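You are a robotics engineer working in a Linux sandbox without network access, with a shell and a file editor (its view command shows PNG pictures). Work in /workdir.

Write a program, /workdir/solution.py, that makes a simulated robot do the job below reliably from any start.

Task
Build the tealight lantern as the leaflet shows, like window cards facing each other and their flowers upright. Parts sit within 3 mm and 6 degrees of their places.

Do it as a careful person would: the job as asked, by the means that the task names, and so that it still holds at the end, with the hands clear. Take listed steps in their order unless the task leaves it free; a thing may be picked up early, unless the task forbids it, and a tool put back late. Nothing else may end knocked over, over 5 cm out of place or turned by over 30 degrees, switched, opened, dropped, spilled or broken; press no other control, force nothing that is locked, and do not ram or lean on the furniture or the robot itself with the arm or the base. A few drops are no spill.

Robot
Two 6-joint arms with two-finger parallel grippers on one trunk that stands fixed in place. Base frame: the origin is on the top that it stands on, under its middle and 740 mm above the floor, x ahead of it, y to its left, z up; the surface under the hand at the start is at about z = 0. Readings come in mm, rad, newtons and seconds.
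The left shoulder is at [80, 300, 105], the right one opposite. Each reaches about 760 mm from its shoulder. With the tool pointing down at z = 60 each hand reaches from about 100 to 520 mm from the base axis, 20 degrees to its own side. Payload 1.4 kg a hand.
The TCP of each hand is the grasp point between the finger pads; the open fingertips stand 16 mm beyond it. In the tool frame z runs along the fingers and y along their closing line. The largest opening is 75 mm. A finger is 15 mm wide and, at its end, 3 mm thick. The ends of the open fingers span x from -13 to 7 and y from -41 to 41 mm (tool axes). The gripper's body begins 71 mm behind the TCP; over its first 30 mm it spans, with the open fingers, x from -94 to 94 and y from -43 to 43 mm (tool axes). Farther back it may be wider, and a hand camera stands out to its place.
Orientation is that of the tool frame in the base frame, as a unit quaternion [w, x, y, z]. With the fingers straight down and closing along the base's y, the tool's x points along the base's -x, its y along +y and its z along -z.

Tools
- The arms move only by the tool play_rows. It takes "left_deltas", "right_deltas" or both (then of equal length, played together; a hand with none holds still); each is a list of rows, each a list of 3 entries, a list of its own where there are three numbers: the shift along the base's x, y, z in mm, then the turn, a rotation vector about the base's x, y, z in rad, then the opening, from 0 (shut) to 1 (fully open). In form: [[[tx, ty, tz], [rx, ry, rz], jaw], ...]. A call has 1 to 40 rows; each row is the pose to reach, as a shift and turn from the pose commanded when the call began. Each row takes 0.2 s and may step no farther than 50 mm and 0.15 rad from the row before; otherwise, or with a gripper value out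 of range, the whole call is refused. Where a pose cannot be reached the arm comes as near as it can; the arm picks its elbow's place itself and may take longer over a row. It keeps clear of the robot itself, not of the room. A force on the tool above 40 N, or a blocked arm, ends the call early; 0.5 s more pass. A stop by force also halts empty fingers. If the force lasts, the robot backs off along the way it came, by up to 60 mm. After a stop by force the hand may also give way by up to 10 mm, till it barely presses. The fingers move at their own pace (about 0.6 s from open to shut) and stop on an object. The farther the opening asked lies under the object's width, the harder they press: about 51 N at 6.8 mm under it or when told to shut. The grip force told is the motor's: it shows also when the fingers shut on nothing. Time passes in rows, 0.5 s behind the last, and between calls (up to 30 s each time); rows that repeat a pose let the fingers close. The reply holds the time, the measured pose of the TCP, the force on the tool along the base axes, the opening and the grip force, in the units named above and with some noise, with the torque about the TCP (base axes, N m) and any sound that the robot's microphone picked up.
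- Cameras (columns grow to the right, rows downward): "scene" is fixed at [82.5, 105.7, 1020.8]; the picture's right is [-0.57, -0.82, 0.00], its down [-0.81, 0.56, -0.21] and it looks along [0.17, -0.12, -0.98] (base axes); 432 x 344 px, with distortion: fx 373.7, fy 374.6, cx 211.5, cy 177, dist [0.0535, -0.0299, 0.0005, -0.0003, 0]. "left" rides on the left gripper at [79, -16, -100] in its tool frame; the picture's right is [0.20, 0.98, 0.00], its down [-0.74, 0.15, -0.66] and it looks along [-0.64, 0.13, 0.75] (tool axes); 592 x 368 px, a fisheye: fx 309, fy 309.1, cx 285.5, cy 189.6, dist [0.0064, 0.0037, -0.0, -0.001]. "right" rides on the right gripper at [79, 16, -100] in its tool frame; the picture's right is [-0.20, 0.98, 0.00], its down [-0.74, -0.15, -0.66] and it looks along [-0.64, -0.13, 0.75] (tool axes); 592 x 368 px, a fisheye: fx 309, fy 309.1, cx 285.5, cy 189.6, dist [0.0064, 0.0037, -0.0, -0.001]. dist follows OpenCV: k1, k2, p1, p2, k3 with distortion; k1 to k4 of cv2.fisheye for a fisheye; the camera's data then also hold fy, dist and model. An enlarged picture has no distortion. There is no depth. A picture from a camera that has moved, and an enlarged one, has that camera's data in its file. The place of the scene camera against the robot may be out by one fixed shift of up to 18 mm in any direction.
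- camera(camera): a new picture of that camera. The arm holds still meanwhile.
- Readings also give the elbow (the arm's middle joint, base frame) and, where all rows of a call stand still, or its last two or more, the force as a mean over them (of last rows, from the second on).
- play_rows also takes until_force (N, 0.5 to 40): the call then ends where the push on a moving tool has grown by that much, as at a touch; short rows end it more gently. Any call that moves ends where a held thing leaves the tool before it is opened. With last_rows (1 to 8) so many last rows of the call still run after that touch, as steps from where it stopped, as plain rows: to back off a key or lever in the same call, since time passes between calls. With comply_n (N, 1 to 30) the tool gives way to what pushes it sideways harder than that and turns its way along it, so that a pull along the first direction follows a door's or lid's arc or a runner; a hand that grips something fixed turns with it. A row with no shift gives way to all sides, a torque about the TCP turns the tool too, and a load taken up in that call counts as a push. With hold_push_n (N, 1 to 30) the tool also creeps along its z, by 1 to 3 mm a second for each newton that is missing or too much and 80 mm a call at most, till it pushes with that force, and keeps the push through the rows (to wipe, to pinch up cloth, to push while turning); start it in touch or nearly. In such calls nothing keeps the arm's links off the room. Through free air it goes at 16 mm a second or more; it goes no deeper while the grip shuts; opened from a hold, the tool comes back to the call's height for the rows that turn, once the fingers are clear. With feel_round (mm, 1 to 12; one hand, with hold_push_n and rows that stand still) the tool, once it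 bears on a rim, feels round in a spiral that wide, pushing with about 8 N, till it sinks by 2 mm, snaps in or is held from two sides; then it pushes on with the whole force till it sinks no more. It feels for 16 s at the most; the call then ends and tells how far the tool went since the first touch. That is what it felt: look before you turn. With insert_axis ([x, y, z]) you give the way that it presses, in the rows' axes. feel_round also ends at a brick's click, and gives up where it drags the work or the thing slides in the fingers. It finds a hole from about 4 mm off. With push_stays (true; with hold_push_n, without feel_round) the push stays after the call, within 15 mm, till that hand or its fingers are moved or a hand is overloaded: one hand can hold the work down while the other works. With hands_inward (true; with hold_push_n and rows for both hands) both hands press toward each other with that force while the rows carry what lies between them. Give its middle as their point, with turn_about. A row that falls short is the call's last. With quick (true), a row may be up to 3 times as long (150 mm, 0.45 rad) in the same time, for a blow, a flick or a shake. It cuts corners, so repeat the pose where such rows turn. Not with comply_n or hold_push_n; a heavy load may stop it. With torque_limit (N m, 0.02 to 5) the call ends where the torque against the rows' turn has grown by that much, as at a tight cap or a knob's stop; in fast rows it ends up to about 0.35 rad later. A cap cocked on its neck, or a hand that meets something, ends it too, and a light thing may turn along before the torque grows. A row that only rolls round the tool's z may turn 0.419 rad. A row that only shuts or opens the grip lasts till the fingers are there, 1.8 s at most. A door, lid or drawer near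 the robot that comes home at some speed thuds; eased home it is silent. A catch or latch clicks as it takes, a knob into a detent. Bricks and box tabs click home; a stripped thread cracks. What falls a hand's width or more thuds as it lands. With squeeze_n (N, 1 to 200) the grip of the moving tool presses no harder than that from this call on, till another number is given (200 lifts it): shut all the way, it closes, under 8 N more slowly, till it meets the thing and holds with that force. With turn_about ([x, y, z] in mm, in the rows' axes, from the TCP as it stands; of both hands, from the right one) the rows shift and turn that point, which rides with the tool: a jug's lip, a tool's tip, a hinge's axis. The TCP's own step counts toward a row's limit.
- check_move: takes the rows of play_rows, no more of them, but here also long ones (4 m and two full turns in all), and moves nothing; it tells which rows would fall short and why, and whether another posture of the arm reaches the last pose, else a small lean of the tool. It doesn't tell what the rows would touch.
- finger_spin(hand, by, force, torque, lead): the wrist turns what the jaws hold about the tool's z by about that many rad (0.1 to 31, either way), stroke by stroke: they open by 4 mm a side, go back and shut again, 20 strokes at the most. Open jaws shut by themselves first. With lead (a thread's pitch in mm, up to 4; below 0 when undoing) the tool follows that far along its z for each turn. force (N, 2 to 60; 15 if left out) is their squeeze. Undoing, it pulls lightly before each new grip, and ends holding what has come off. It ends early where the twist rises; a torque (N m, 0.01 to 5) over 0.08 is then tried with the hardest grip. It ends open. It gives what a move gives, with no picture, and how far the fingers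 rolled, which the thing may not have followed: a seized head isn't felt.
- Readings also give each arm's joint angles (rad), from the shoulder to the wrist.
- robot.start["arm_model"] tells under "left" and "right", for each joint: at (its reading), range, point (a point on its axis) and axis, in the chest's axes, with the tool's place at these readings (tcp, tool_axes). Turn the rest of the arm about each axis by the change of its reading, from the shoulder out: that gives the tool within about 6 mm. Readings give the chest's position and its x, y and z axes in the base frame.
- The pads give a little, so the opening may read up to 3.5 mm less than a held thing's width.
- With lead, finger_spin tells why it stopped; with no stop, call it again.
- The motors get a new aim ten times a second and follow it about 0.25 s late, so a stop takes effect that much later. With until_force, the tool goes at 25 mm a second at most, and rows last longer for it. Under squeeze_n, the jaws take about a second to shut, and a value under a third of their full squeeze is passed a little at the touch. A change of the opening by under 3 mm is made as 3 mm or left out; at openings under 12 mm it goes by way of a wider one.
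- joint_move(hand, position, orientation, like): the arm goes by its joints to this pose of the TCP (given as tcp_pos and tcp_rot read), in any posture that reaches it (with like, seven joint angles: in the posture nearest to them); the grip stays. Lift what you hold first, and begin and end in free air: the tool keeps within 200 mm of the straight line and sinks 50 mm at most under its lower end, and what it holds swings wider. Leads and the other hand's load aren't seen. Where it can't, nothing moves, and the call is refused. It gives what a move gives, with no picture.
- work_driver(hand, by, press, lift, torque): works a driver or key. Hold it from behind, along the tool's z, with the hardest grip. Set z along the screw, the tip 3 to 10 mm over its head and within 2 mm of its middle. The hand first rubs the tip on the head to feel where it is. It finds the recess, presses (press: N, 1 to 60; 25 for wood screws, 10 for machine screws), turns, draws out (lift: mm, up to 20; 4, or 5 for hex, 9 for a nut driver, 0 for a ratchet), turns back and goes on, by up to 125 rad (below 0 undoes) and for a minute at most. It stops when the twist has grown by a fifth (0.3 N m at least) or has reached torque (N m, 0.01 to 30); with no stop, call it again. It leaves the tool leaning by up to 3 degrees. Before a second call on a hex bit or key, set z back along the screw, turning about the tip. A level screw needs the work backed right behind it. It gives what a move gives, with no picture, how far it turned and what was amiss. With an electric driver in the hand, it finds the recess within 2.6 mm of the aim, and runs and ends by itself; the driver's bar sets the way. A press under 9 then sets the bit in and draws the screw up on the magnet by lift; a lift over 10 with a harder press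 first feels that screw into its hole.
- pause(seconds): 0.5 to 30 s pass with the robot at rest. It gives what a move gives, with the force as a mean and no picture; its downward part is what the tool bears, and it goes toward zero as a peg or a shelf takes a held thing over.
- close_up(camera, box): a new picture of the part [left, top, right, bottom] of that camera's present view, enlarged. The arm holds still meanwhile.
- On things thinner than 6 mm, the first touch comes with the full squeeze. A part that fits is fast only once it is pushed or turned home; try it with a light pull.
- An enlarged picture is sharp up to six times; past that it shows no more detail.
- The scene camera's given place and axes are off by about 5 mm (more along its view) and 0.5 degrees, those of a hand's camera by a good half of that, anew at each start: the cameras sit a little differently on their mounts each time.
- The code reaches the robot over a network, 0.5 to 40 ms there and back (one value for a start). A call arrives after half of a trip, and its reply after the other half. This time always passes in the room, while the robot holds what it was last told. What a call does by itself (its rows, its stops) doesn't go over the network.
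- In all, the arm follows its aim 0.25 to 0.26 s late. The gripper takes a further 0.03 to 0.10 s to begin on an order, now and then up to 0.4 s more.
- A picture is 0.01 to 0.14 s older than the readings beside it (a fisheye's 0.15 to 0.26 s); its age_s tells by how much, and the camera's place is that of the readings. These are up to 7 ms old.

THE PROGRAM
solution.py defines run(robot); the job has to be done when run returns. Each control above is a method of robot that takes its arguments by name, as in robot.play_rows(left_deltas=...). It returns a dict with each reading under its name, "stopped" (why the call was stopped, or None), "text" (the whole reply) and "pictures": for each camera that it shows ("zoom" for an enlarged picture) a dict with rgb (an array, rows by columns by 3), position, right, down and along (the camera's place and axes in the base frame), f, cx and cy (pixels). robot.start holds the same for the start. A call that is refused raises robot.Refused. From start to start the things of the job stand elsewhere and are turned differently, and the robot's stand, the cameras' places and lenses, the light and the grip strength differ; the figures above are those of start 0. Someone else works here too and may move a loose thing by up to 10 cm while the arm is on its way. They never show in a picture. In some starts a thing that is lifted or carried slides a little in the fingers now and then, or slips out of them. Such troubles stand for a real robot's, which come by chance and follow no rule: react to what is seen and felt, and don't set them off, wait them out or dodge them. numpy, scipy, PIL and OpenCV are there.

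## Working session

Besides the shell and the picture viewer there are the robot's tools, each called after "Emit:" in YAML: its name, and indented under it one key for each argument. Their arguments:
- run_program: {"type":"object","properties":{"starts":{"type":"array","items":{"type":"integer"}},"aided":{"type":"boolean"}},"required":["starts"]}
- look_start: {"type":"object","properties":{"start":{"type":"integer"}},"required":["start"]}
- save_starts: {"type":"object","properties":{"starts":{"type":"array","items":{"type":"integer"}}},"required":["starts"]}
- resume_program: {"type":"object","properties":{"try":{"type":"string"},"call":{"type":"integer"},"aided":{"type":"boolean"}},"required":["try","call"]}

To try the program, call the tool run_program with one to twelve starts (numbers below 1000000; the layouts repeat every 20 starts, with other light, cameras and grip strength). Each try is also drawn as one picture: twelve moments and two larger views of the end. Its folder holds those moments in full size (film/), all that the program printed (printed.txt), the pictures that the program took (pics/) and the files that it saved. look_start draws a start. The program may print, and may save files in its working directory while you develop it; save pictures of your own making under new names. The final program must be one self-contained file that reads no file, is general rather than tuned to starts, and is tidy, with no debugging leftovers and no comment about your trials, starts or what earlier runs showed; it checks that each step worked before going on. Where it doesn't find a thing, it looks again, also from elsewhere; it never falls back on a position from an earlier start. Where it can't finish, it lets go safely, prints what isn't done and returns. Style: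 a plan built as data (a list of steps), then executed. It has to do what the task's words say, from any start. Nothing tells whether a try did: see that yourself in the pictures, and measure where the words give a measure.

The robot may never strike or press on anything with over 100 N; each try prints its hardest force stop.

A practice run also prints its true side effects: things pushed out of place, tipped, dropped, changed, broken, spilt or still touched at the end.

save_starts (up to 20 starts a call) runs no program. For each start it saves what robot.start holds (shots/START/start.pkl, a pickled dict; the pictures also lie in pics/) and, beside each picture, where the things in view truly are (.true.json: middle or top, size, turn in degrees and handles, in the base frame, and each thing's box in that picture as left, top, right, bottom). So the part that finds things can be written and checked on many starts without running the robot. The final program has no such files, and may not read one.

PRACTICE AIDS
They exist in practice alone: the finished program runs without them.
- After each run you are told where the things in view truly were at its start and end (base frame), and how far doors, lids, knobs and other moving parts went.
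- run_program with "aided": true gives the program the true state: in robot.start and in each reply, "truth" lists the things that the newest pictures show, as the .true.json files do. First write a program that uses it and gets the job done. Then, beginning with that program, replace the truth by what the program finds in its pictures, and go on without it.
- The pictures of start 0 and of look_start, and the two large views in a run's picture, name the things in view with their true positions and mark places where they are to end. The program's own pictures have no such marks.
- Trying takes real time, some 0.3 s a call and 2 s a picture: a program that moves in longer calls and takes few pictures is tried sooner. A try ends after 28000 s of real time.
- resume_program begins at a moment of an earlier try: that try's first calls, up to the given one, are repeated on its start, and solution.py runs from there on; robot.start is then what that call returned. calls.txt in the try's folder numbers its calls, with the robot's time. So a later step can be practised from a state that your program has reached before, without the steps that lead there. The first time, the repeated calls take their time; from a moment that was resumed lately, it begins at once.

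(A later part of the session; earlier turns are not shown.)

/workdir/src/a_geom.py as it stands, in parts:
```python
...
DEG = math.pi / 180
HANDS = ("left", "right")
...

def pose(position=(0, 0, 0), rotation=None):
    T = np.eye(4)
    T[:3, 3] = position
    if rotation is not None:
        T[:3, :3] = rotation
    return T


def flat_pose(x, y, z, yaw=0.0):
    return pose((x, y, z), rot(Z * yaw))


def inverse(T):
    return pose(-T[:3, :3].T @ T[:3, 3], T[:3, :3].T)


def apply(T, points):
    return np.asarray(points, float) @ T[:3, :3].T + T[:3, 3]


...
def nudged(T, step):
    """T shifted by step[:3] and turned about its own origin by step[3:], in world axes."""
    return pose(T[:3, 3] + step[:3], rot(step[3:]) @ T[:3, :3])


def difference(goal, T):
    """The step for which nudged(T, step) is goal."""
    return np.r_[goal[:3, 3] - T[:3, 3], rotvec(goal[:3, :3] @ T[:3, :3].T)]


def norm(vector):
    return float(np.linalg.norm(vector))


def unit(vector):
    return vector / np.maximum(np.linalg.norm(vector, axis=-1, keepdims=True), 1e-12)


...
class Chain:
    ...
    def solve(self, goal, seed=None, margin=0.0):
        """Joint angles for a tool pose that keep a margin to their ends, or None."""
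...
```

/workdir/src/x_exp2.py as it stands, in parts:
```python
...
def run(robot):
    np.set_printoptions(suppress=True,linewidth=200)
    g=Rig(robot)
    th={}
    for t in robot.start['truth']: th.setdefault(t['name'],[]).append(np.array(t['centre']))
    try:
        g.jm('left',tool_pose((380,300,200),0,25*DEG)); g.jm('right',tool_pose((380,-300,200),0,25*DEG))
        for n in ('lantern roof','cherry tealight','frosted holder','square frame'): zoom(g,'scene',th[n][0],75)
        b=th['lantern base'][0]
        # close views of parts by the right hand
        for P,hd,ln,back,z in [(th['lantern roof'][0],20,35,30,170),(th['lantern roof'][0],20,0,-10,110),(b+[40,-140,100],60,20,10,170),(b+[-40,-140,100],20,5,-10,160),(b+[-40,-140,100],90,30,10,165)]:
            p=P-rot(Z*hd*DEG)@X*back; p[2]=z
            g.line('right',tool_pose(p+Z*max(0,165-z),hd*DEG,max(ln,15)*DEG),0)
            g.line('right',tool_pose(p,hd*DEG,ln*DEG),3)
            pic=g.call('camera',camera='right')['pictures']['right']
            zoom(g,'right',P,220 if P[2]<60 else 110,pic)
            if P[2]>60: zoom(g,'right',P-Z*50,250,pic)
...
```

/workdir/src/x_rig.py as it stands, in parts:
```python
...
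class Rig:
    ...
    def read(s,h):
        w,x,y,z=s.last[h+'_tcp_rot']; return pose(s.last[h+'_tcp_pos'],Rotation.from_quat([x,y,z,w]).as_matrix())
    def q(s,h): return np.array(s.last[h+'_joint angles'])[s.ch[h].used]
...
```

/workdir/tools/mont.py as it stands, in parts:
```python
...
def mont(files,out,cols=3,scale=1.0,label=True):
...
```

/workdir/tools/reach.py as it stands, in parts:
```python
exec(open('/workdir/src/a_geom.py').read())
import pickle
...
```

View /workdir/pics/m.png

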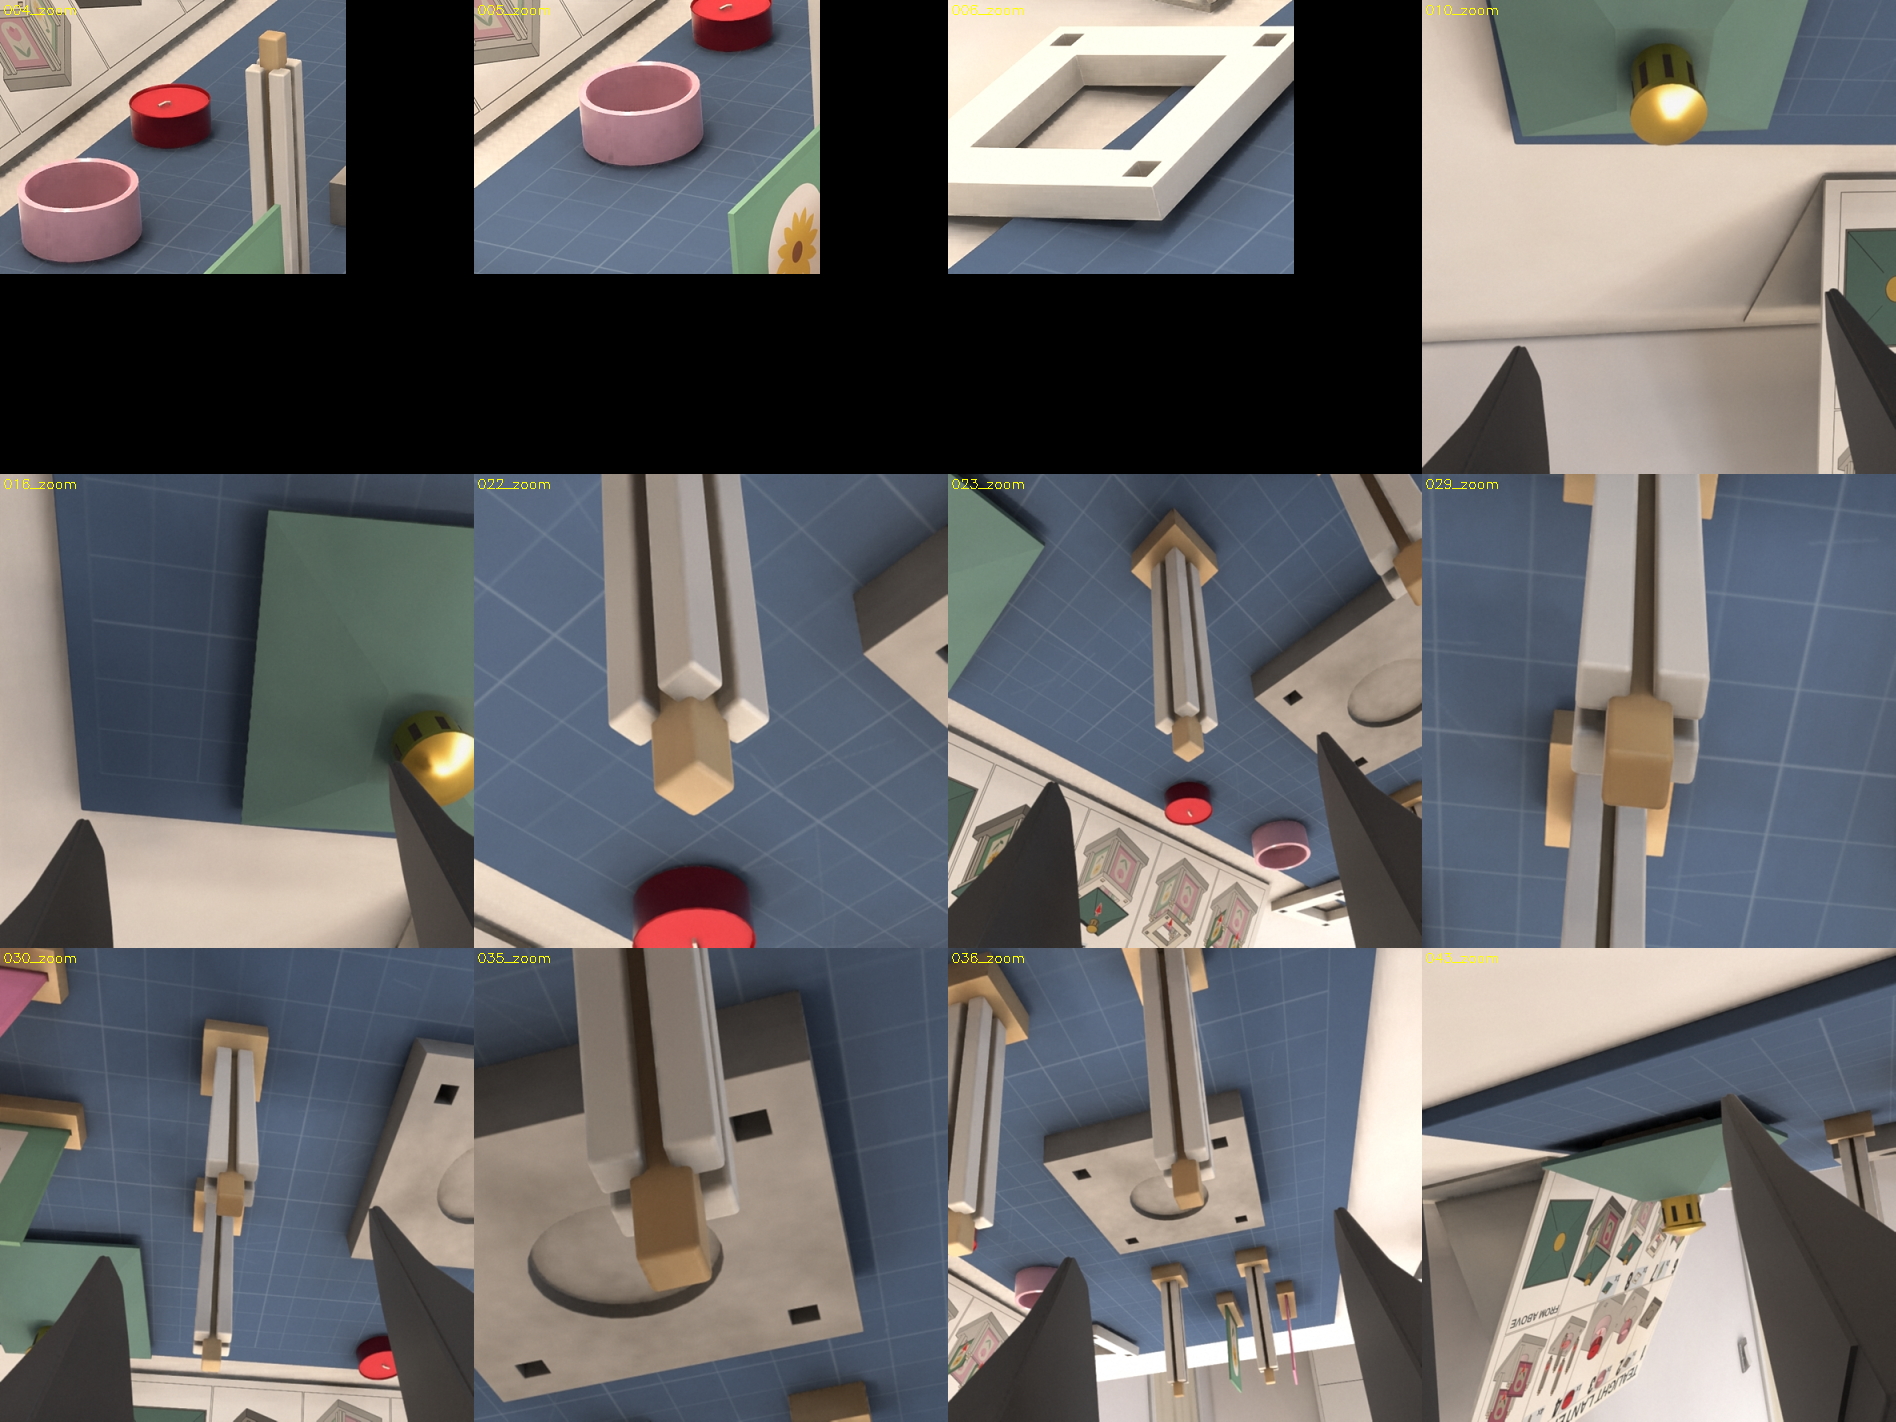

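View /workdir/pics/m2.png

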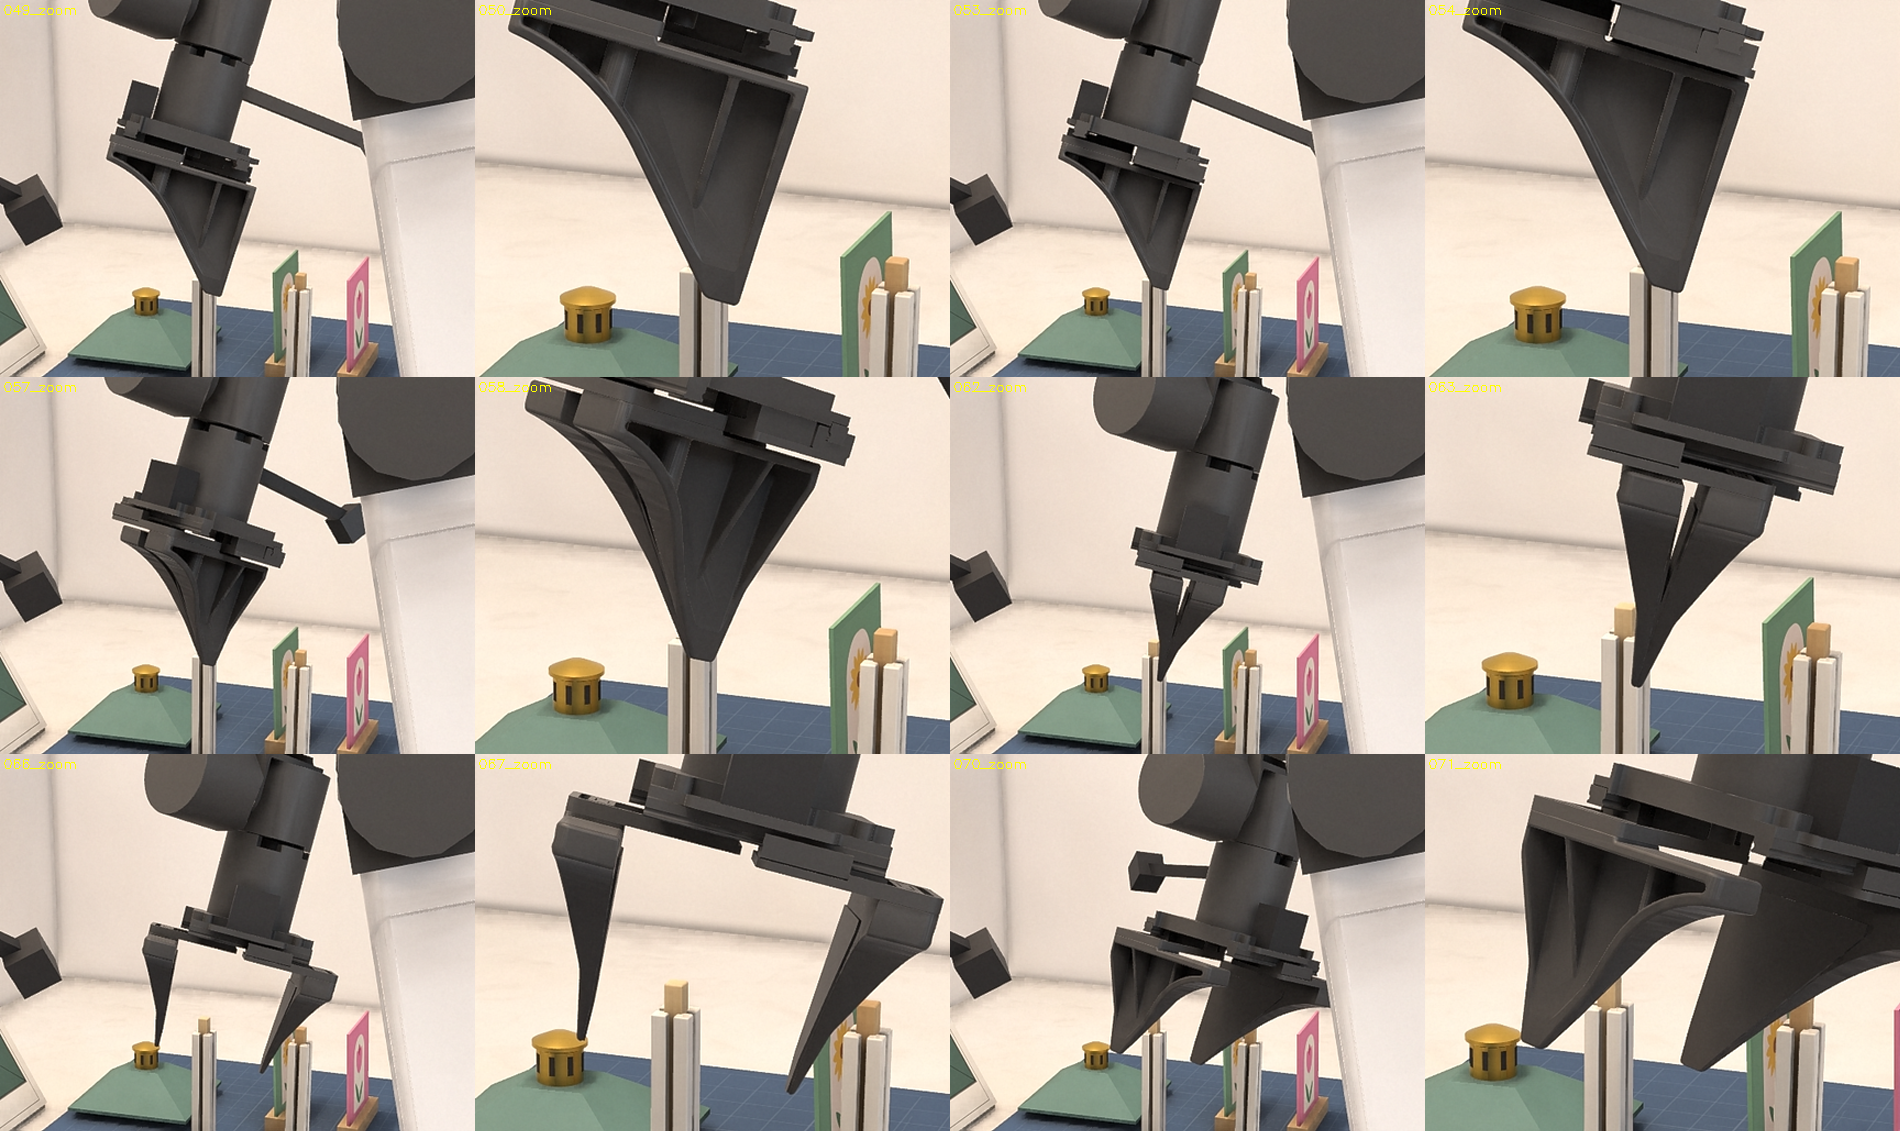

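```bash
cd /workdir; cat > src/b_shapes.py <<'EOF'

# ---------------------------------------------------------------- shapes of the kit

# Rough colours of a surface that faces up and of one that faces sideways.
PAINT = {
    "room": ((210, 192, 172), (195, 180, 165)),
    "board": ((68, 81, 100), (40, 47, 60)),
    "stone": ((150, 136, 118), (76, 70, 63)),
    "shade": ((42, 38, 33), (42, 38, 33)),
    "white": ((235, 218, 195), (178, 165, 150)),
    "cream": ((240, 224, 200), (140, 130, 116)),
    "wood": ((212, 172, 120), (148, 116, 78)),
    "groove": ((75, 60, 40), (75, 60, 40)),
    "cherry": ((212, 58, 60), (60, 8, 14)),
    "rose": ((212, 160, 160), (138, 98, 106)),
    "rose inside": ((135, 88, 86), (122, 78, 80)),
    "green": ((96, 120, 100), (42, 58, 46)),
    "brass": ((220, 166, 70), (92, 72, 20)),
    "tulip": ((225, 135, 160), (170, 82, 114)),
    "daisy": ((140, 180, 135), (82, 124, 88)),
    "robot": ((52, 48, 44), (52, 48, 44)),
}


def rectangle(width, depth, z, x=0.0, y=0.0):
    return np.array([[x + a * width / 2, y + b * depth / 2, z] for a, b in ((1, 1), (-1, 1), (-1, -1), (1, -1))])


def circle(radius, z, x=0.0, sides=24):
    angles = np.arange(sides) * 2 * math.pi / sides
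    radius *= 1 + (math.pi / sides) ** 2 / 3
    return np.c_[x + radius * np.cos(angles), radius * np.sin(angles), np.full(sides, z)]


class Solid:
    """A convex body between a lower and an upper outline, with convex hollows cut out of it.

    shown names the edges to look for: t(op), b(ottom), s(ides). bevel is their radius."""

    def __init__(self, lower, upper, paint, shown="tbs", bevel=0.0, hollows=()):
        self.corners = np.vstack([lower, upper])
        self.paint, self.hollows = np.array(PAINT[paint], float), hollows
        self.is_robot = paint == "robot"
        next_lower, next_upper = np.roll(lower, -1, 0), np.roll(upper, -1, 0)
        sides = unit(np.cross(next_lower - lower + next_upper - upper, upper - lower + next_upper - next_lower))
        self.normals = np.vstack([sides, Z, -Z])
        self.offsets = (self.corners @ self.normals.T).max(0)
        up = np.tile(Z, (len(lower), 1))
        kinds = {"t": (upper, next_upper, sides, up), "b": (lower, next_lower, sides, -up),
                 "s": (lower, upper, sides, np.roll(sides, 1, 0))}
        self.edges = np.vstack([np.empty((0, 13))] + [hollow.edges * np.r_[[1] * 6, [-1] * 3, [1] * 4] for hollow in hollows]
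                               + [np.c_[np.hstack(kinds[kind]), np.full(len(lower), bevel)] for kind in shown])

    def span(self, origin, rays):
        """Where rays enter and leave, and through which faces."""
        slope = rays @ self.normals.T
        slope[np.abs(slope) < 1e-9] = 1e-9
        reach = (self.offsets - self.normals @ origin) / slope
        entering, leaving = np.where(slope < 0, reach, -np.inf), np.where(slope > 0, reach, np.inf)
        return entering.max(1), leaving.min(1), entering.argmax(1), leaving.argmin(1)

    def shade(self, facing_up):
        return self.paint[1] + np.clip(facing_up, 0, 1)[:, None] * (self.paint[0] - self.paint[1])

    def cast(self, origin, rays):
        """The depth (inf for a miss) and the colour that each ray meets."""
        near, far, face, _ = self.span(origin, rays)
        colour = self.shade(self.normals[face, 2])
        for hollow in self.hollows:
            start, end, _, wall = hollow.span(origin, rays)
            inside = (start <= near + 1e-3) & (near < end)
            near = np.where(inside, end + 1e-3, near)
            colour[inside] = hollow.shade(-hollow.normals[wall[inside], 2])
        return np.where((near < far) & (near > 0), near, np.inf), colour

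    def distance(self, points):
        """A lower bound of the distance to points outside, below zero inside."""
        gap = (points @ self.normals.T - self.offsets).max(1)
        for hollow in self.hollows:
            gap = np.maximum(gap, -(points @ hollow.normals[:-2].T - hollow.offsets[:-2]).max(1)
                             * (hollow.offsets[-1] >= self.offsets[-1]) - 1e3 * (hollow.offsets[-1] < self.offsets[-1]))
        return gap


def block(width, depth, bottom, top, paint, x=0.0, y=0.0, **more):
    return Solid(rectangle(width, depth, bottom, x, y), rectangle(width, depth, top, x, y), paint, **more)


def drum(radius, bottom, top, paint, x=0.0, **more):
    return Solid(circle(radius, bottom, x), circle(radius, top, x), paint, **more)


class Shape:
    def __init__(self, *solids):
        self.solids = solids
        self.edges = np.vstack([solid.edges for solid in solids])
        self.corners = np.vstack([solid.corners for solid in solids])
        self.low, self.high = self.corners.min(0), self.corners.max(0)
        self.middle = (self.low + self.high) / 2
        self.radius = norm(self.high - self.middle)
        self.bounds = block(*(self.high - self.low)[:2], self.low[2], self.high[2], "room", *self.middle[:2])

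    def distance(self, points):
        return np.min([solid.distance(points) for solid in self.solids], axis=0)

EOF
cat > tools/geo.py <<'EOF'
# offline: parametrised shapes + bundle adjustment for measuring the kit
exec(open('/workdir/src/a_geom.py').read()); exec(open('/workdir/src/b_shapes.py').read())
import pickle
np.set_printoptions(precision=2,suppress=True,linewidth=200)
C4=[(1,1),(-1,1),(-1,-1),(1,-1)]
G=dict(pitch=42,hole=9,rec=26,core=8,strip=6.2,pw=16,t1=108,plen=120,st=28,csw=14,csl=84,fo=62,fh=10,fp=42,fz=13,hr=25,hi=21,tr=19,th=15,eave=6,eave2=9,rt=38,rtw=26,kr=10,kz=54,cr=12,px=40,py=140,cx=65,cy=255,ct=2,cw=75)
def shapes(g):
    S={}
    S['base']=Shape(block(116,116,0,20,'stone',hollows=[block(g['hole'],g['hole'],6,20,'shade',a*g['pitch'],b*g['pitch'],shown='t') for a,b in C4]+[drum(g['rec'],16,20,'stone',shown='t')]))
    o=(g['pw']-g['strip'])/2
    S['post']=Shape(block(g['core'],g['core'],0,12,'wood',bevel=.7,shown='bs'),block(g['core'],g['core'],12,g['t1'],'groove',shown=''),block(g['core'],g['core'],g['t1'],g['plen'],'wood',bevel=.7,shown='ts'),*[block(g['strip'],g['strip'],12,g['t1'],'white',a*o,b*o,bevel=.7) for a,b in C4])
    S['board']=Shape(block(320,780,0,8,'board'),*[block(g['st'],g['st'],8,22,'wood',-35+a*g['px'],b*g['py']) for a,b in C4],*[block(g['csw'],g['csl'],8,22,'wood',-35-(a>0)*g['cx'],b*g['cy']) for a,b in C4])
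    for k in('tulip','daisy'): S[k]=Shape(block(g['ct'],g['cw'],0,94,k))
    S['frame']=Shape(block(104,104,0,g['fz'],'cream',hollows=[block(g['fo'],g['fo'],0,g['fz'],'cream',shown='tb')]+[block(g['fh'],g['fh'],0,g['fz'],'shade',a*g['fp'],b*g['fp'],shown='t') for a,b in C4]))
    S['holder']=Shape(drum(g['hr'],0,26,'rose',bevel=1,hollows=[drum(g['hi'],4,26,'rose inside',shown='t')]))
    S['tealight']=Shape(drum(g['tr'],0,g['th'],'cherry'))
    S['roof']=Shape(block(112,112,g['eave'],g['eave2'],'green',shown='t'),Solid(rectangle(112,112,g['eave2']),rectangle(g['rtw'],g['rtw'],g['rt']),'green',shown='s'),drum(g['kr'],g['rt'],g['kz'],'brass',shown='bs'),Solid(circle(g['cr'],g['kz']),circle(2,61),'brass',shown='bs'))
    return S
FEAT=np.array([[1/3,1/3,1/3],[.9,0,-.9],[-.65,1.3,-.65]])
class Pic:
    def __init__(s,p):
        s.rgb=p['rgb']; s.f=np.array([p['f'],p.get('fy',p['f'])]); s.c=np.array([p['cx'],p['cy']]); s.fish=p.get('model')=='fisheye'; s.k=p.get('dist')
        s.read=pose(p['position'],Rotation.from_matrix(np.array([p['right'],p['down'],p['along']]).T).as_matrix())
        s.feat=cv2.GaussianBlur((s.rgb@FEAT.T).astype(np.float32),(0,0),0.7)
    def bend(s,t): return t*(1+sum(s.k[i]*t**(2*i+2) for i in range(4)))
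    def project(s,P):
        if s.fish:
            r=np.hypot(P[:,0],P[:,1])+1e-9; return P[:,:2]*(s.bend(np.minimum(np.arctan2(r,P[:,2]),1.5))/r)[:,None]*s.f+s.c
        return P[:,:2]/np.maximum(P[:,2:],1e-3)*s.f+s.c
    def rays(s,uv):
        m=(uv-s.c)/s.f
        if s.fish:
            r=np.hypot(*m.T)+1e-9; t=r
            for _ in range(4): t=t*r/s.bend(t)
            return np.c_[m*(np.sin(t)/r)[:,None],np.cos(t)]
        return unit(np.c_[m,np.ones(len(m))])
    def inside(s,uv,m=3): return (uv>m).all(1)&(uv<np.array(s.rgb.shape[1::-1])-1-m).all(1)
def cast(bodies,o,rays):
    depth=np.full(len(rays),np.inf); col=np.tile(np.array(PAINT['room'][0],float),(len(rays),1))
    for sh,T in bodies:
        lo=apply(inverse(T),o); lr=rays@T[:3,:3]
        a,b,_,_=sh.bounds.span(lo,lr); idx=np.nonzero((a<b)&(b>0)&(a<depth))[0]
        if len(idx)==0: continue
        for so in sh.solids:
            d,c=so.cast(lo,lr[idx]); m=d<depth[idx]; depth[idx[m]]=d[m]; col[idx[m]]=c[m]
    return depth,col
def edgepts(sh,ei,t,lo):
    E=sh.edges[ei]; P=E[:,:3]+t[:,None]*(E[:,3:6]-E[:,:3]); d=unit(E[:,3:6]-E[:,:3]); v=unit(lo-P)
    n1,n2,r=E[:,6:9],E[:,9:12],E[:,12:]
    f1=(n1*v).sum(1)>0; f2=(n2*v).sum(1)>0
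    m=unit(np.cross(d,v)); m*=np.sign((m*(n1+n2)).sum(1))[:,None]
    m=np.where((f1&f2)[:,None],unit(n1+n2),m)
    return P,P+r*(m-n1-n2),d,f1|f2
def samples(pic,C,bodies,step=6):
    out=[]
    for bi,(sh,T) in enumerate(bodies):
        if not len(sh.edges): continue
        M=inverse(C)@T; lo=inverse(M)[:3,3]; E=sh.edges
        L=np.linalg.norm(E[:,3:6]-E[:,:3],axis=1); dist=np.linalg.norm((E[:,:3]+E[:,3:6])/2-lo,axis=1)
        n=np.clip(L/dist*pic.f[0]/step,1,80).astype(int); ei=np.repeat(np.arange(len(E)),n); t=np.concatenate([(np.arange(k)+.5)/k for k in n])
        P0,P,d,ok=edgepts(sh,ei,t,lo); uv=pic.project(apply(M,P)); ok&=pic.inside(uv)
        tg=unit(pic.project(apply(M,P+d*.1))-uv)
        out.append(np.c_[np.full(len(t),bi),ei,t,uv,-tg[:,1],tg[:,0],apply(M,P0),pic.project(apply(M,P0))][ok])
    S=np.vstack(out); R=C[:3,:3]; o=C[:3,3]
    d,_=cast(bodies,o,unit(S[:,7:10])@R.T); S=S[d>np.linalg.norm(S[:,7:10],axis=1)-1.0]
    ca=cast(bodies,o,pic.rays(S[:,10:12]-1.8*S[:,5:7])@R.T)[1]; cb=cast(bodies,o,pic.rays(S[:,10:12]+1.8*S[:,5:7])@R.T)[1]
    e=(cb-ca)@FEAT.T; ok=(np.linalg.norm(e,axis=1)>22)&(ca!=PAINT['robot'][0]).any(1)&(cb!=PAINT['robot'][0]).any(1)
    return S[ok],e[ok]
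def peaks(pic,uv,nr,e,W):
    s=np.arange(-W-2,W+3); tg=np.c_[nr[:,1],-nr[:,0]]; prof=0
    for k in(-1.5,0,1.5):
        m=(uv[:,None]+s[None,:,None]*nr[:,None]+k*tg[:,None]).astype(np.float32); prof=prof+cv2.remap(pic.feat,m,None,cv2.INTER_LINEAR,borderMode=cv2.BORDER_REPLICATE)/3
    d=prof[:,2:]-prof[:,:-2]; a=(d*unit(e)[:,None]).sum(2); cs=a/(np.linalg.norm(d,axis=2)+1e-6)
    l,c,r=a[:,:-2],a[:,1:-1],a[:,2:]
    q=np.clip((c-3)/(0.25*np.linalg.norm(e,axis=1)[:,None]),0,1)*np.clip((cs[:,1:-1]-.3)/.4,0,1)*((c>l)&(c>=r))
    return s[2:-2]+np.clip(.5*(l-r)/np.minimum(l-2*c+r,-1e-6),-.5,.5),q
def finger(sg,op,m=3):
    def r(x0,x1,y0,y1,z): return rectangle(x1-x0+2*m,y1-y0+2*m,z,(x0+x1)/2,sg*(op/2+(y0+y1)/2))
    return Solid(r(-75,7,0,22,-55),r(-6,6,0,3,16+m),'robot',shown='')
def gripper(op): return Shape(finger(1,op),finger(-1,op),block(110,op+55,-90,-50,'robot',-44,0,shown=''))
NAMES={'lantern base':'base','frosted holder':'holder','cherry tealight':'tealight','grooved post':'post','tulip window card':'tulip','daisy window card':'daisy','square frame':'frame','lantern roof':'roof','blue project board':'board'}
def truthposes(tr): return [[NAMES[t['name']],flat_pose(*t['centre'][:2],t['foot_top_z'][0],(t['yaw']+90)*DEG)] for t in tr if t['name'] in NAMES]
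def readtool(r,h):
    w,x,y,z=r[h+'_tcp_rot']; return pose(r[h+'_tcp_pos'],Rotation.from_quat([x,y,z,w]).as_matrix())
def camjac(pic,C,Pw,nr):
    f=lambda c:(pic.project(apply(inverse(c),Pw))*nr).sum(1)
    f0=f(C); h=np.array([.01]*3+[1e-4]*3)
    return np.array([(f(nudged(C,np.eye(6)[i]*h[i]))-f0)/h[i] for i in range(6)]).T
def locate(pic,C,bodies,mount,op,rng=np.random.default_rng(0),sched=((40,6,.04),(24,5,.02),(12,3,.01),(6,0,0),(4,0,0))):
    for W,sp,sr in sched:
        S,e=samples(pic,C,bodies+[(gripper(op),C@inverse(mount))]); pos,q=peaks(pic,S[:,3:5],S[:,5:7],e,W)
        J=camjac(pic,C,apply(C,S[:,7:10]),S[:,5:7]); x=np.zeros(6)
        if sp:
            P=np.diag([sp**2]*3+[sr**2]*3); rows=np.arange(len(S))
            for it in range(8):
                xs=rng.multivariate_normal(x,P,400); o=xs@J.T; sg=max(1.2,0.4*np.median(o.std(0)))
                sc=np.minimum(cv2.GaussianBlur(q,(0,1),sg,borderType=cv2.BORDER_CONSTANT)*sg*2.5,1); sc[:,[0,-1]]=0
                v=sc[rows,np.clip(np.rint(o).astype(int)+W,0,2*W)].sum(1); b=xs[np.argsort(-v)[:40]]
                P=0.7*((b-x).T@(b-x))/40+0.2*P; x=b.mean(0)
        for sg in(2,2,1.5,1,1):
            r=pos-(J@x)[:,None]; w=q*np.exp(-.5*(r/sg)**2); k=w.argmax(1); i=np.arange(len(k)); w=w[i,k]
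            x=np.linalg.solve(J.T@(J*w[:,None])+np.diag([.01]*3+[100]*3),J.T@(w*pos[i,k]))
        C=nudged(C,x)
    return C,S,w
def draw(pic,S,w,sc=1):
    im=cv2.resize(pic.rgb[:,:,::-1].copy(),None,fx=sc,fy=sc)
    for (u,v),k in zip((S[:,3:5]+.5)*sc-.5,w): cv2.circle(im,(int(u*16),int(v*16)),12,(0,255,0) if k>.3 else (0,0,255),-1,cv2.LINE_AA,4)
    return im
EOF
cat > tools/geo1.py <<'EOF'
exec(open('/workdir/tools/geo.py').read())
import sys,time; sys.path.insert(0,'/workdir/tools'); from mont import mont
SH=shapes(G); allv={}
for run in sys.argv[1:]:
    log=pickle.load(open(f'/workdir/runs/{run}/log.pkl','rb')); st=log[0][2]; tp=truthposes(st['truth']); last=dict(st); views=[]; ims=[]
    for name,k,r,cmd in log[1:]:
        last.update(r); h=k.get('camera')
        if name=='camera' and h in HANDS:
            pic=Pic(r['pictures'][h]); Tr=readtool(last,h); mount=inverse(Tr)@pic.read
            C,S,w=locate(pic,pic.read,[(SH[n],T) for n,T in tp],mount,last[h+'_opening'])
            d=difference(C@inverse(mount),Tr)
            print(run,h,'n',len(S),'fit %.2f'%(w>.3).mean(),'tcp err',d[:3].round(1),(d[3:]/DEG).round(1),'tool',(d[:3]@Tr[:3,:3]).round(1),(d[3:]@Tr[:3,:3]/DEG).round(1))
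            views.append(dict(h=h,pics=[r['pictures'][h]],C=C,Tr=Tr,mount=mount,q=np.array(last[h+'_joint angles']),op=last[h+'_opening'],cmd=cmd.get(h),fit=(w>.3).mean(),clock=last['clock'])); ims.append(draw(pic,S,w))
        if name=='close_up' and h in HANDS: views[-1]['pics'].append(r['pictures']['zoom'])
    pickle.dump((st,tp,views),open(f'/workdir/runs/{run}/views.pkl','wb')); mont(ims[::3][:9],f'/workdir/pics/v_{run}.png',3)
EOF
time python3 tools/geo1.py 004_start0 004_start1 005_start10 | cut -c4-
```

```text
_start0 left n 774 fit 0.86 tcp err [ 1.6  2.7 -2.1] [ 3.5 -1.9  1.2] tool [3.5 1.5 0.4] [-1.9  3.5 -1.3]
_start0 left n 794 fit 0.90 tcp err [ 2.3  1.4 -3.3] [ 3.  -2.   1.5] tool [2.6 2.6 2.1] [-2.6  2.8 -0.7]
_start0 left n 771 fit 0.87 tcp err [ 2.5  2.2 -3.6] [ 2.7 -1.9  2.2] tool [3.9 2.1 2.2] [-2.5  3.  -0.8]
_start0 left n 734 fit 0.89 tcp err [ 2.1 -0.3 -1.1] [ 2.6 -2.7  0.8] tool [-1.1  1.6  1.4] [-3.7  1.  -0.2]
_start0 left n 697 fit 0.89 tcp err [ 3.6  0.6 -2.9] [ 2.9 -3.   1.6] tool [1.3 3.6 2.6] [-3.3  3.  -0.8]
_start0 left n 805 fit 0.91 tcp err [ 1.7  0.8 -1.9] [ 3.2 -2.1  1.2] tool [1.  1.9 1.5] [-2.8  2.8 -0.8]
_start0 left n 815 fit 0.90 tcp err [-0.2  1.1 -0.3] [ 3.5 -1.7  1.2] tool [ 1.1 -0.2 -0.1] [-1.9  3.5 -0.8]
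_start0 left n 1136 fit 0.90 tcp err [ 4.8  0.4 -2.7] [ 2.6 -3.1  1. ] tool [-2.5  3.6  3.3] [-4.1 -0.2 -0.4]
_start0 left n 573 fit 0.93 tcp err [-0.1 -0.2  0.2] [ 3.2 -2.   1.3] tool [-0.2 -0.1 -0.2] [-2.7  2.8 -0.7]
_start0 left n 758 fit 0.87 tcp err [-1.   1.6 -1.4] [ 2.8 -0.3  1.8] tool [ 2.2 -0.8  0.2] [-1.5  2.9 -0.8]
_start0 left n 821 fit 0.92 tcp err [ 1.8  1.6 -2.1] [ 2.6 -1.5  1.8] tool [1.5 2.3 1.7] [-3.1  1.6 -0.4]
_start0 left n 685 fit 0.92 tcp err [ 3.6  0.  -4.5] [ 2.7 -2.9  1.2] tool [0.1 3.5 4.6] [-3.6  2.1 -0.5]
_start0 left n 817 fit 0.90 tcp err [-1.1  2.3 -1.8] [ 3.  -0.5  2. ] tool [ 2.9 -1.2  0.2] [-1.4  3.2 -1. ]
_start0 left n 575 fit 0.91 tcp err [ 1.7  1.3 -0.5] [ 2.7 -1.7  1.5] tool [1.6 1.5 0.4] [-1.7  3.1 -0.4]
_start0 right n 675 fit 0.88 tcp err [ 1.7 -3.  -1.5] [-1.1 -0.6 -2.7] tool [ 3.1 -1.7  1.2] [1.  1.3 2.5]
_start0 right n 810 fit 0.82 tcp err [ 2.7 -3.2 -3.2] [-1.1 -1.  -2.7] tool [ 0.4 -4.3  3. ] [ 2.  -0.2  2.4]
_start0 right n 1100 fit 0.82 tcp err [ 1.9 -4.1 -3.7] [-0.7 -0.  -2.6] tool [ 2.2 -4.7  2.8] [1.5 0.3 2.2]
_start0 right n 815 fit 0.84 tcp err [ 0.1 -2.7 -2.3] [-0.7  0.4 -2.9] tool [ 3.  -1.3  1.4] [0.9 1.  2.7]
_start0 right n 695 fit 0.85 tcp err [ 1.3 -2.8 -2. ] [-1.1 -0.3 -2.6] tool [ 3.2 -1.1  1.4] [0.9 1.5 2.2]
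_start0 right n 667 fit 0.85 tcp err [-0.3 -2.3 -1.9] [-1.4  0.5 -2.5] tool [2.8 0.5 0.9] [0.4 1.6 2.4]
_start0 right n 889 fit 0.81 tcp err [ 0.9 -2.2 -3. ] [-0.4  0.4 -2.2] tool [ 2.1 -2.2  2.3] [0.8 0.5 2.1]
_start0 right n 869 fit 0.81 tcp err [ 0.6 -2.5 -3. ] [-0.5  1.  -2.5] tool [ 2.9 -2.1  1.8] [0.7 0.8 2.5]
_start0 right n 725 fit 0.82 tcp err [ 0.5 -3.3 -2. ] [-1.1  0.6 -2.6] tool [ 3.3 -1.9  0.8] [0.8 1.1 2.6]
_start0 right n 653 fit 0.82 tcp err [-0.6 -2.2 -1.7] [-1.8  0.8 -2.2] tool [2.7 1.  0.5] [0.1 1.7 2.4]
_start0 right n 673 fit 0.86 tcp err [ 0.3 -1.5 -2.6] [-1.3  0.9 -2. ] tool [ 2.4 -0.9  1.6] [0.4 1.3 2.2]
_start0 right n 752 fit 0.81 tcp err [ 1.2 -3.  -2.6] [-1.   0.4 -2.6] tool [ 3.  -2.3  1.7] [0.7 1.  2.5]
_start0 right n 956 fit 0.81 tcp err [ 2.3 -4.  -2.3] [-1.  -0.3 -2.6] tool [ 1.9 -4.5  1.7] [1.6 0.4 2.3]
_start0 right n 758 fit 0.85 tcp err [ 2.2 -2.2 -2.6] [-0.6 -0.3 -2.5] tool [ 1.8 -2.6  2.5] [1.1 0.7 2.3]
_start1 left n 754 fit 0.88 tcp err [-2.1  4.1  0.6] [ 0.6 -0.7  2.3] tool [ 3.2 -2.1 -2.7] [-1.7  0.8 -1.6]
_start1 left n 864 fit 0.89 tcp err [-3.6  0.8  0.9] [-0.1 -1.3  2.1] tool [ 2.6 -2.2 -1.7] [-1.5 -1.  -1.6]
_start1 left n 1054 fit 0.86 tcp err [-4.1 -0.6  0.9] [ 0.  -1.8  1.8] tool [ 2.2 -3.3 -1.4] [-1.6 -1.2 -1.6]
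_start1 left n 724 fit 0.90 tcp err [-3.6  3.9  1.2] [ 0.6 -0.2  1.9] tool [ 3.  -2.5 -3.7] [-1.2  0.8 -1.4]
_start1 left n 783 fit 0.89 tcp err [-4.   3.9  0.7] [ 0.4 -0.8  2. ] tool [ 4.3 -1.6 -3.3] [-1.7  0.1 -1.4]
_start1 left n 706 fit 0.89 tcp err [-2.5  1.3  0.6] [ 0.2 -1.5  2. ] tool [ 1.6 -2.2 -1. ] [-1.9 -0.1 -1.7]
_start1 left n 1191 fit 0.82 tcp err [-3.6  0.   0.8] [ 0.6 -1.6  1.7] tool [ 3.3 -1.4 -1.2] [-1.4 -1.4 -1.4]
_start1 left n 500 fit 0.92 tcp err [-3.1  2.4  2.6] [ 0.3 -0.9  2. ] tool [ 1.3 -2.7 -3.6] [-1.3  0.8 -1.6]
_start1 left n 545 fit 0.96 tcp err [-3.4  1.6  1.5] [ 0.6 -1.   1.7] tool [ 1.9 -2.5 -2.4] [-1.7  0.3 -1.2]
_start1 left n 621 fit 0.93 tcp err [-4.   2.9  2.2] [ 0.6 -0.7  2. ] tool [ 2.5 -2.8 -3.8] [-1.6  0.6 -1.4]
_start1 left n 1032 fit 0.81 tcp err [-3.  -0.9  0.8] [ 0.2 -1.6  2. ] tool [ 2.5 -1.6 -1.3] [-1.  -1.6 -1.8]
_start1 left n 385 fit 0.95 tcp err [-4.   0.5  2.8] [-0.  -1.5  1.9] tool [ 0.9 -3.2 -3.7] [-1.7  0.1 -1.8]
_start1 left n 899 fit 0.86 tcp err [-3.4  2.   0.9] [ 0.7 -1.4  1.8] tool [ 3.3 -1.6 -1.7] [-1.9 -0.4 -1.3]
_start1 left n 537 fit 0.95 tcp err [-3.2  3.5  2.3] [ 0.6 -1.   2.3] tool [ 3.2 -2.  -3.6] [-1.8  0.5 -1.8]
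_start1 right n 877 fit 0.85 tcp err [-2.5 -8.  -4. ] [-0.6  1.7  0. ] tool [ 8.9 -2.7 -0.1] [-0.9  1.5  0.5]
_start1 right n 676 fit 0.92 tcp err [-0.6 -9.  -3.1] [-0.8  1.8 -0. ] tool [ 8.9 -3.3 -0.2] [-1.2  1.4  0.6]
_start1 right n 875 fit 0.87 tcp err [-2.  -6.3 -2.9] [-0.5  1.9  0.3] tool [ 6.9  1.7 -1.3] [-1.7  0.6  0.8]
_start1 right n 704 fit 0.88 tcp err [ 1.7 -8.8 -3.9] [-0.7  1.8  0. ] tool [ 9.7 -0.3 -1. ] [-1.6  0.4  0.9]
_start1 right n 642 fit 0.90 tcp err [-0.7 -7.5 -2.9] [-0.7  1.7  0.4] tool [ 7.9 -1.2 -0.9] [-1.4  1.1  0.4]
_start1 right n 712 fit 0.90 tcp err [-1.1 -8.7 -3.3] [-0.7  1.8  0. ] tool [ 9.  -2.4  0.6] [-1.3  1.3  0.5]
_start1 right n 906 fit 0.87 tcp err [-0.6 -9.9 -4.3] [-1.5  1.7  0.2] tool [ 8.6 -6.4  1.6] [-0.3  2.2 -0. ]
_start1 right n 875 fit 0.88 tcp err [-1.8 -6.6 -1.7] [-0.5  1.8 -0.1] tool [ 7.   1.3 -0.4] [-1.6  0.6  0.7]
_start1 right n 698 fit 0.87 tcp err [ -0.6 -10.1  -4. ] [-1.3  1.8  0.2] tool [10.2 -3.   2. ] [-1.2  1.9 -0.1]
_start1 right n 1108 fit 0.86 tcp err [-4.4 -7.6 -4.5] [-1.4  1.2  0.5] tool [ 8.8 -4.2  1.2] [ 0.4  1.8 -0.3]
_start1 right n 798 fit 0.85 tcp err [-2.9 -6.8 -5.2] [-0.9  1.9  0.5] tool [ 9.  -0.2  0.5] [-1.4  1.6  0.2]
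_start1 right n 797 fit 0.87 tcp err [  0.1 -10.2  -5.9] [-2.   1.2  0.2] tool [ 6.7 -9.2  3. ] [ 0.9  2.2 -0.2]
_start1 right n 844 fit 0.87 tcp err [-2.7 -7.6 -7.3] [-1.3  1.6  0.6] tool [10.7 -1.1  1.4] [-1.   1.9 -0.2]
_start1 right n 704 fit 0.91 tcp err [ 0.6 -9.6 -2.6] [-1.3  1.7 -0.1] tool [ 9.7 -1.9  0.6] [-1.4  1.6  0.4]
_start10 right n 353 fit 0.72 tcp err [-1.4 -0.5  1.5] [ 0.6 -1.1 -0.3] tool [ 0.4  0.  -2.1] [-0.  -1.3  0.3]
_start10 right n 298 fit 0.61 tcp err [1.2 4.4 4.6] [-0.1 -1.2 -0.9] tool [-2.7  3.8 -4.5] [ 0.5 -1.1  0.9]
_start10 right n 751 fit 0.77 tcp err [-1.1  2.6  2. ] [-0.3 -0.  -0.3] tool [-2.2  2.3 -1.4] [0.3 0.2 0.3]
_start10 right n 1048 fit 0.65 tcp err [-1.7  2.5 -0.1] [-0.1 -1.4 -0.6] tool [ 0.8  2.9 -0. ] [ 0.6 -1.2  0.5]
_start10 right n 786 fit 0.83 tcp err [-3.5  2.3  1.9] [-0.4 -0.  -0.1] tool [-2.8  3.6 -0.5] [0.1 0.4 0.1]
_start10 right n 699 fit 0.62 tcp err [ 3.7 -3.7  8.4] [0.5 0.1 0.5] tool [-4.6 -4.8 -7.4] [-0.6 -0.5 -0.2]
_start10 right n 856 fit 0.74 tcp err [1.4 0.5 0.6] [-0.3 -0.3 -0.2] tool [-1.6  0.  -0.2] [ 0.4 -0.2  0. ]
_start10 right n 896 fit 0.72 tcp err [1.1 0.9 0.8] [-0.4 -0.4 -0.3] tool [-1.5  0.6 -0.3] [ 0.5 -0.2  0.1]
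_start10 right n 749 fit 0.80 tcp err [-0.2  1.9 -0. ] [-0.2  0.2 -0.3] tool [-1.5  1.   0.6] [0.  0.3 0.3]
_start10 right n 459 fit 0.83 tcp err [-3.7  1.4 -1.3] [-0.6  0.4 -0.2] tool [-2.3  3.3  1. ] [-0.6  0.5  0.2]
_start10 right n 658 fit 0.85 tcp err [-4.3  1.4 -1.7] [-0.6  0.3 -0.3] tool [-2.4  4.   1.3] [-0.4  0.5  0.2]
_start10 right n 785 fit 0.82 tcp err [-5.4 -0.9 -2. ] [-0.9  0.4 -0.3] tool [-4.2  4.   0.8] [-1.   0.3  0.2]
real	0m24.453s
user	0m42.865s
sys	0m0.470s
```

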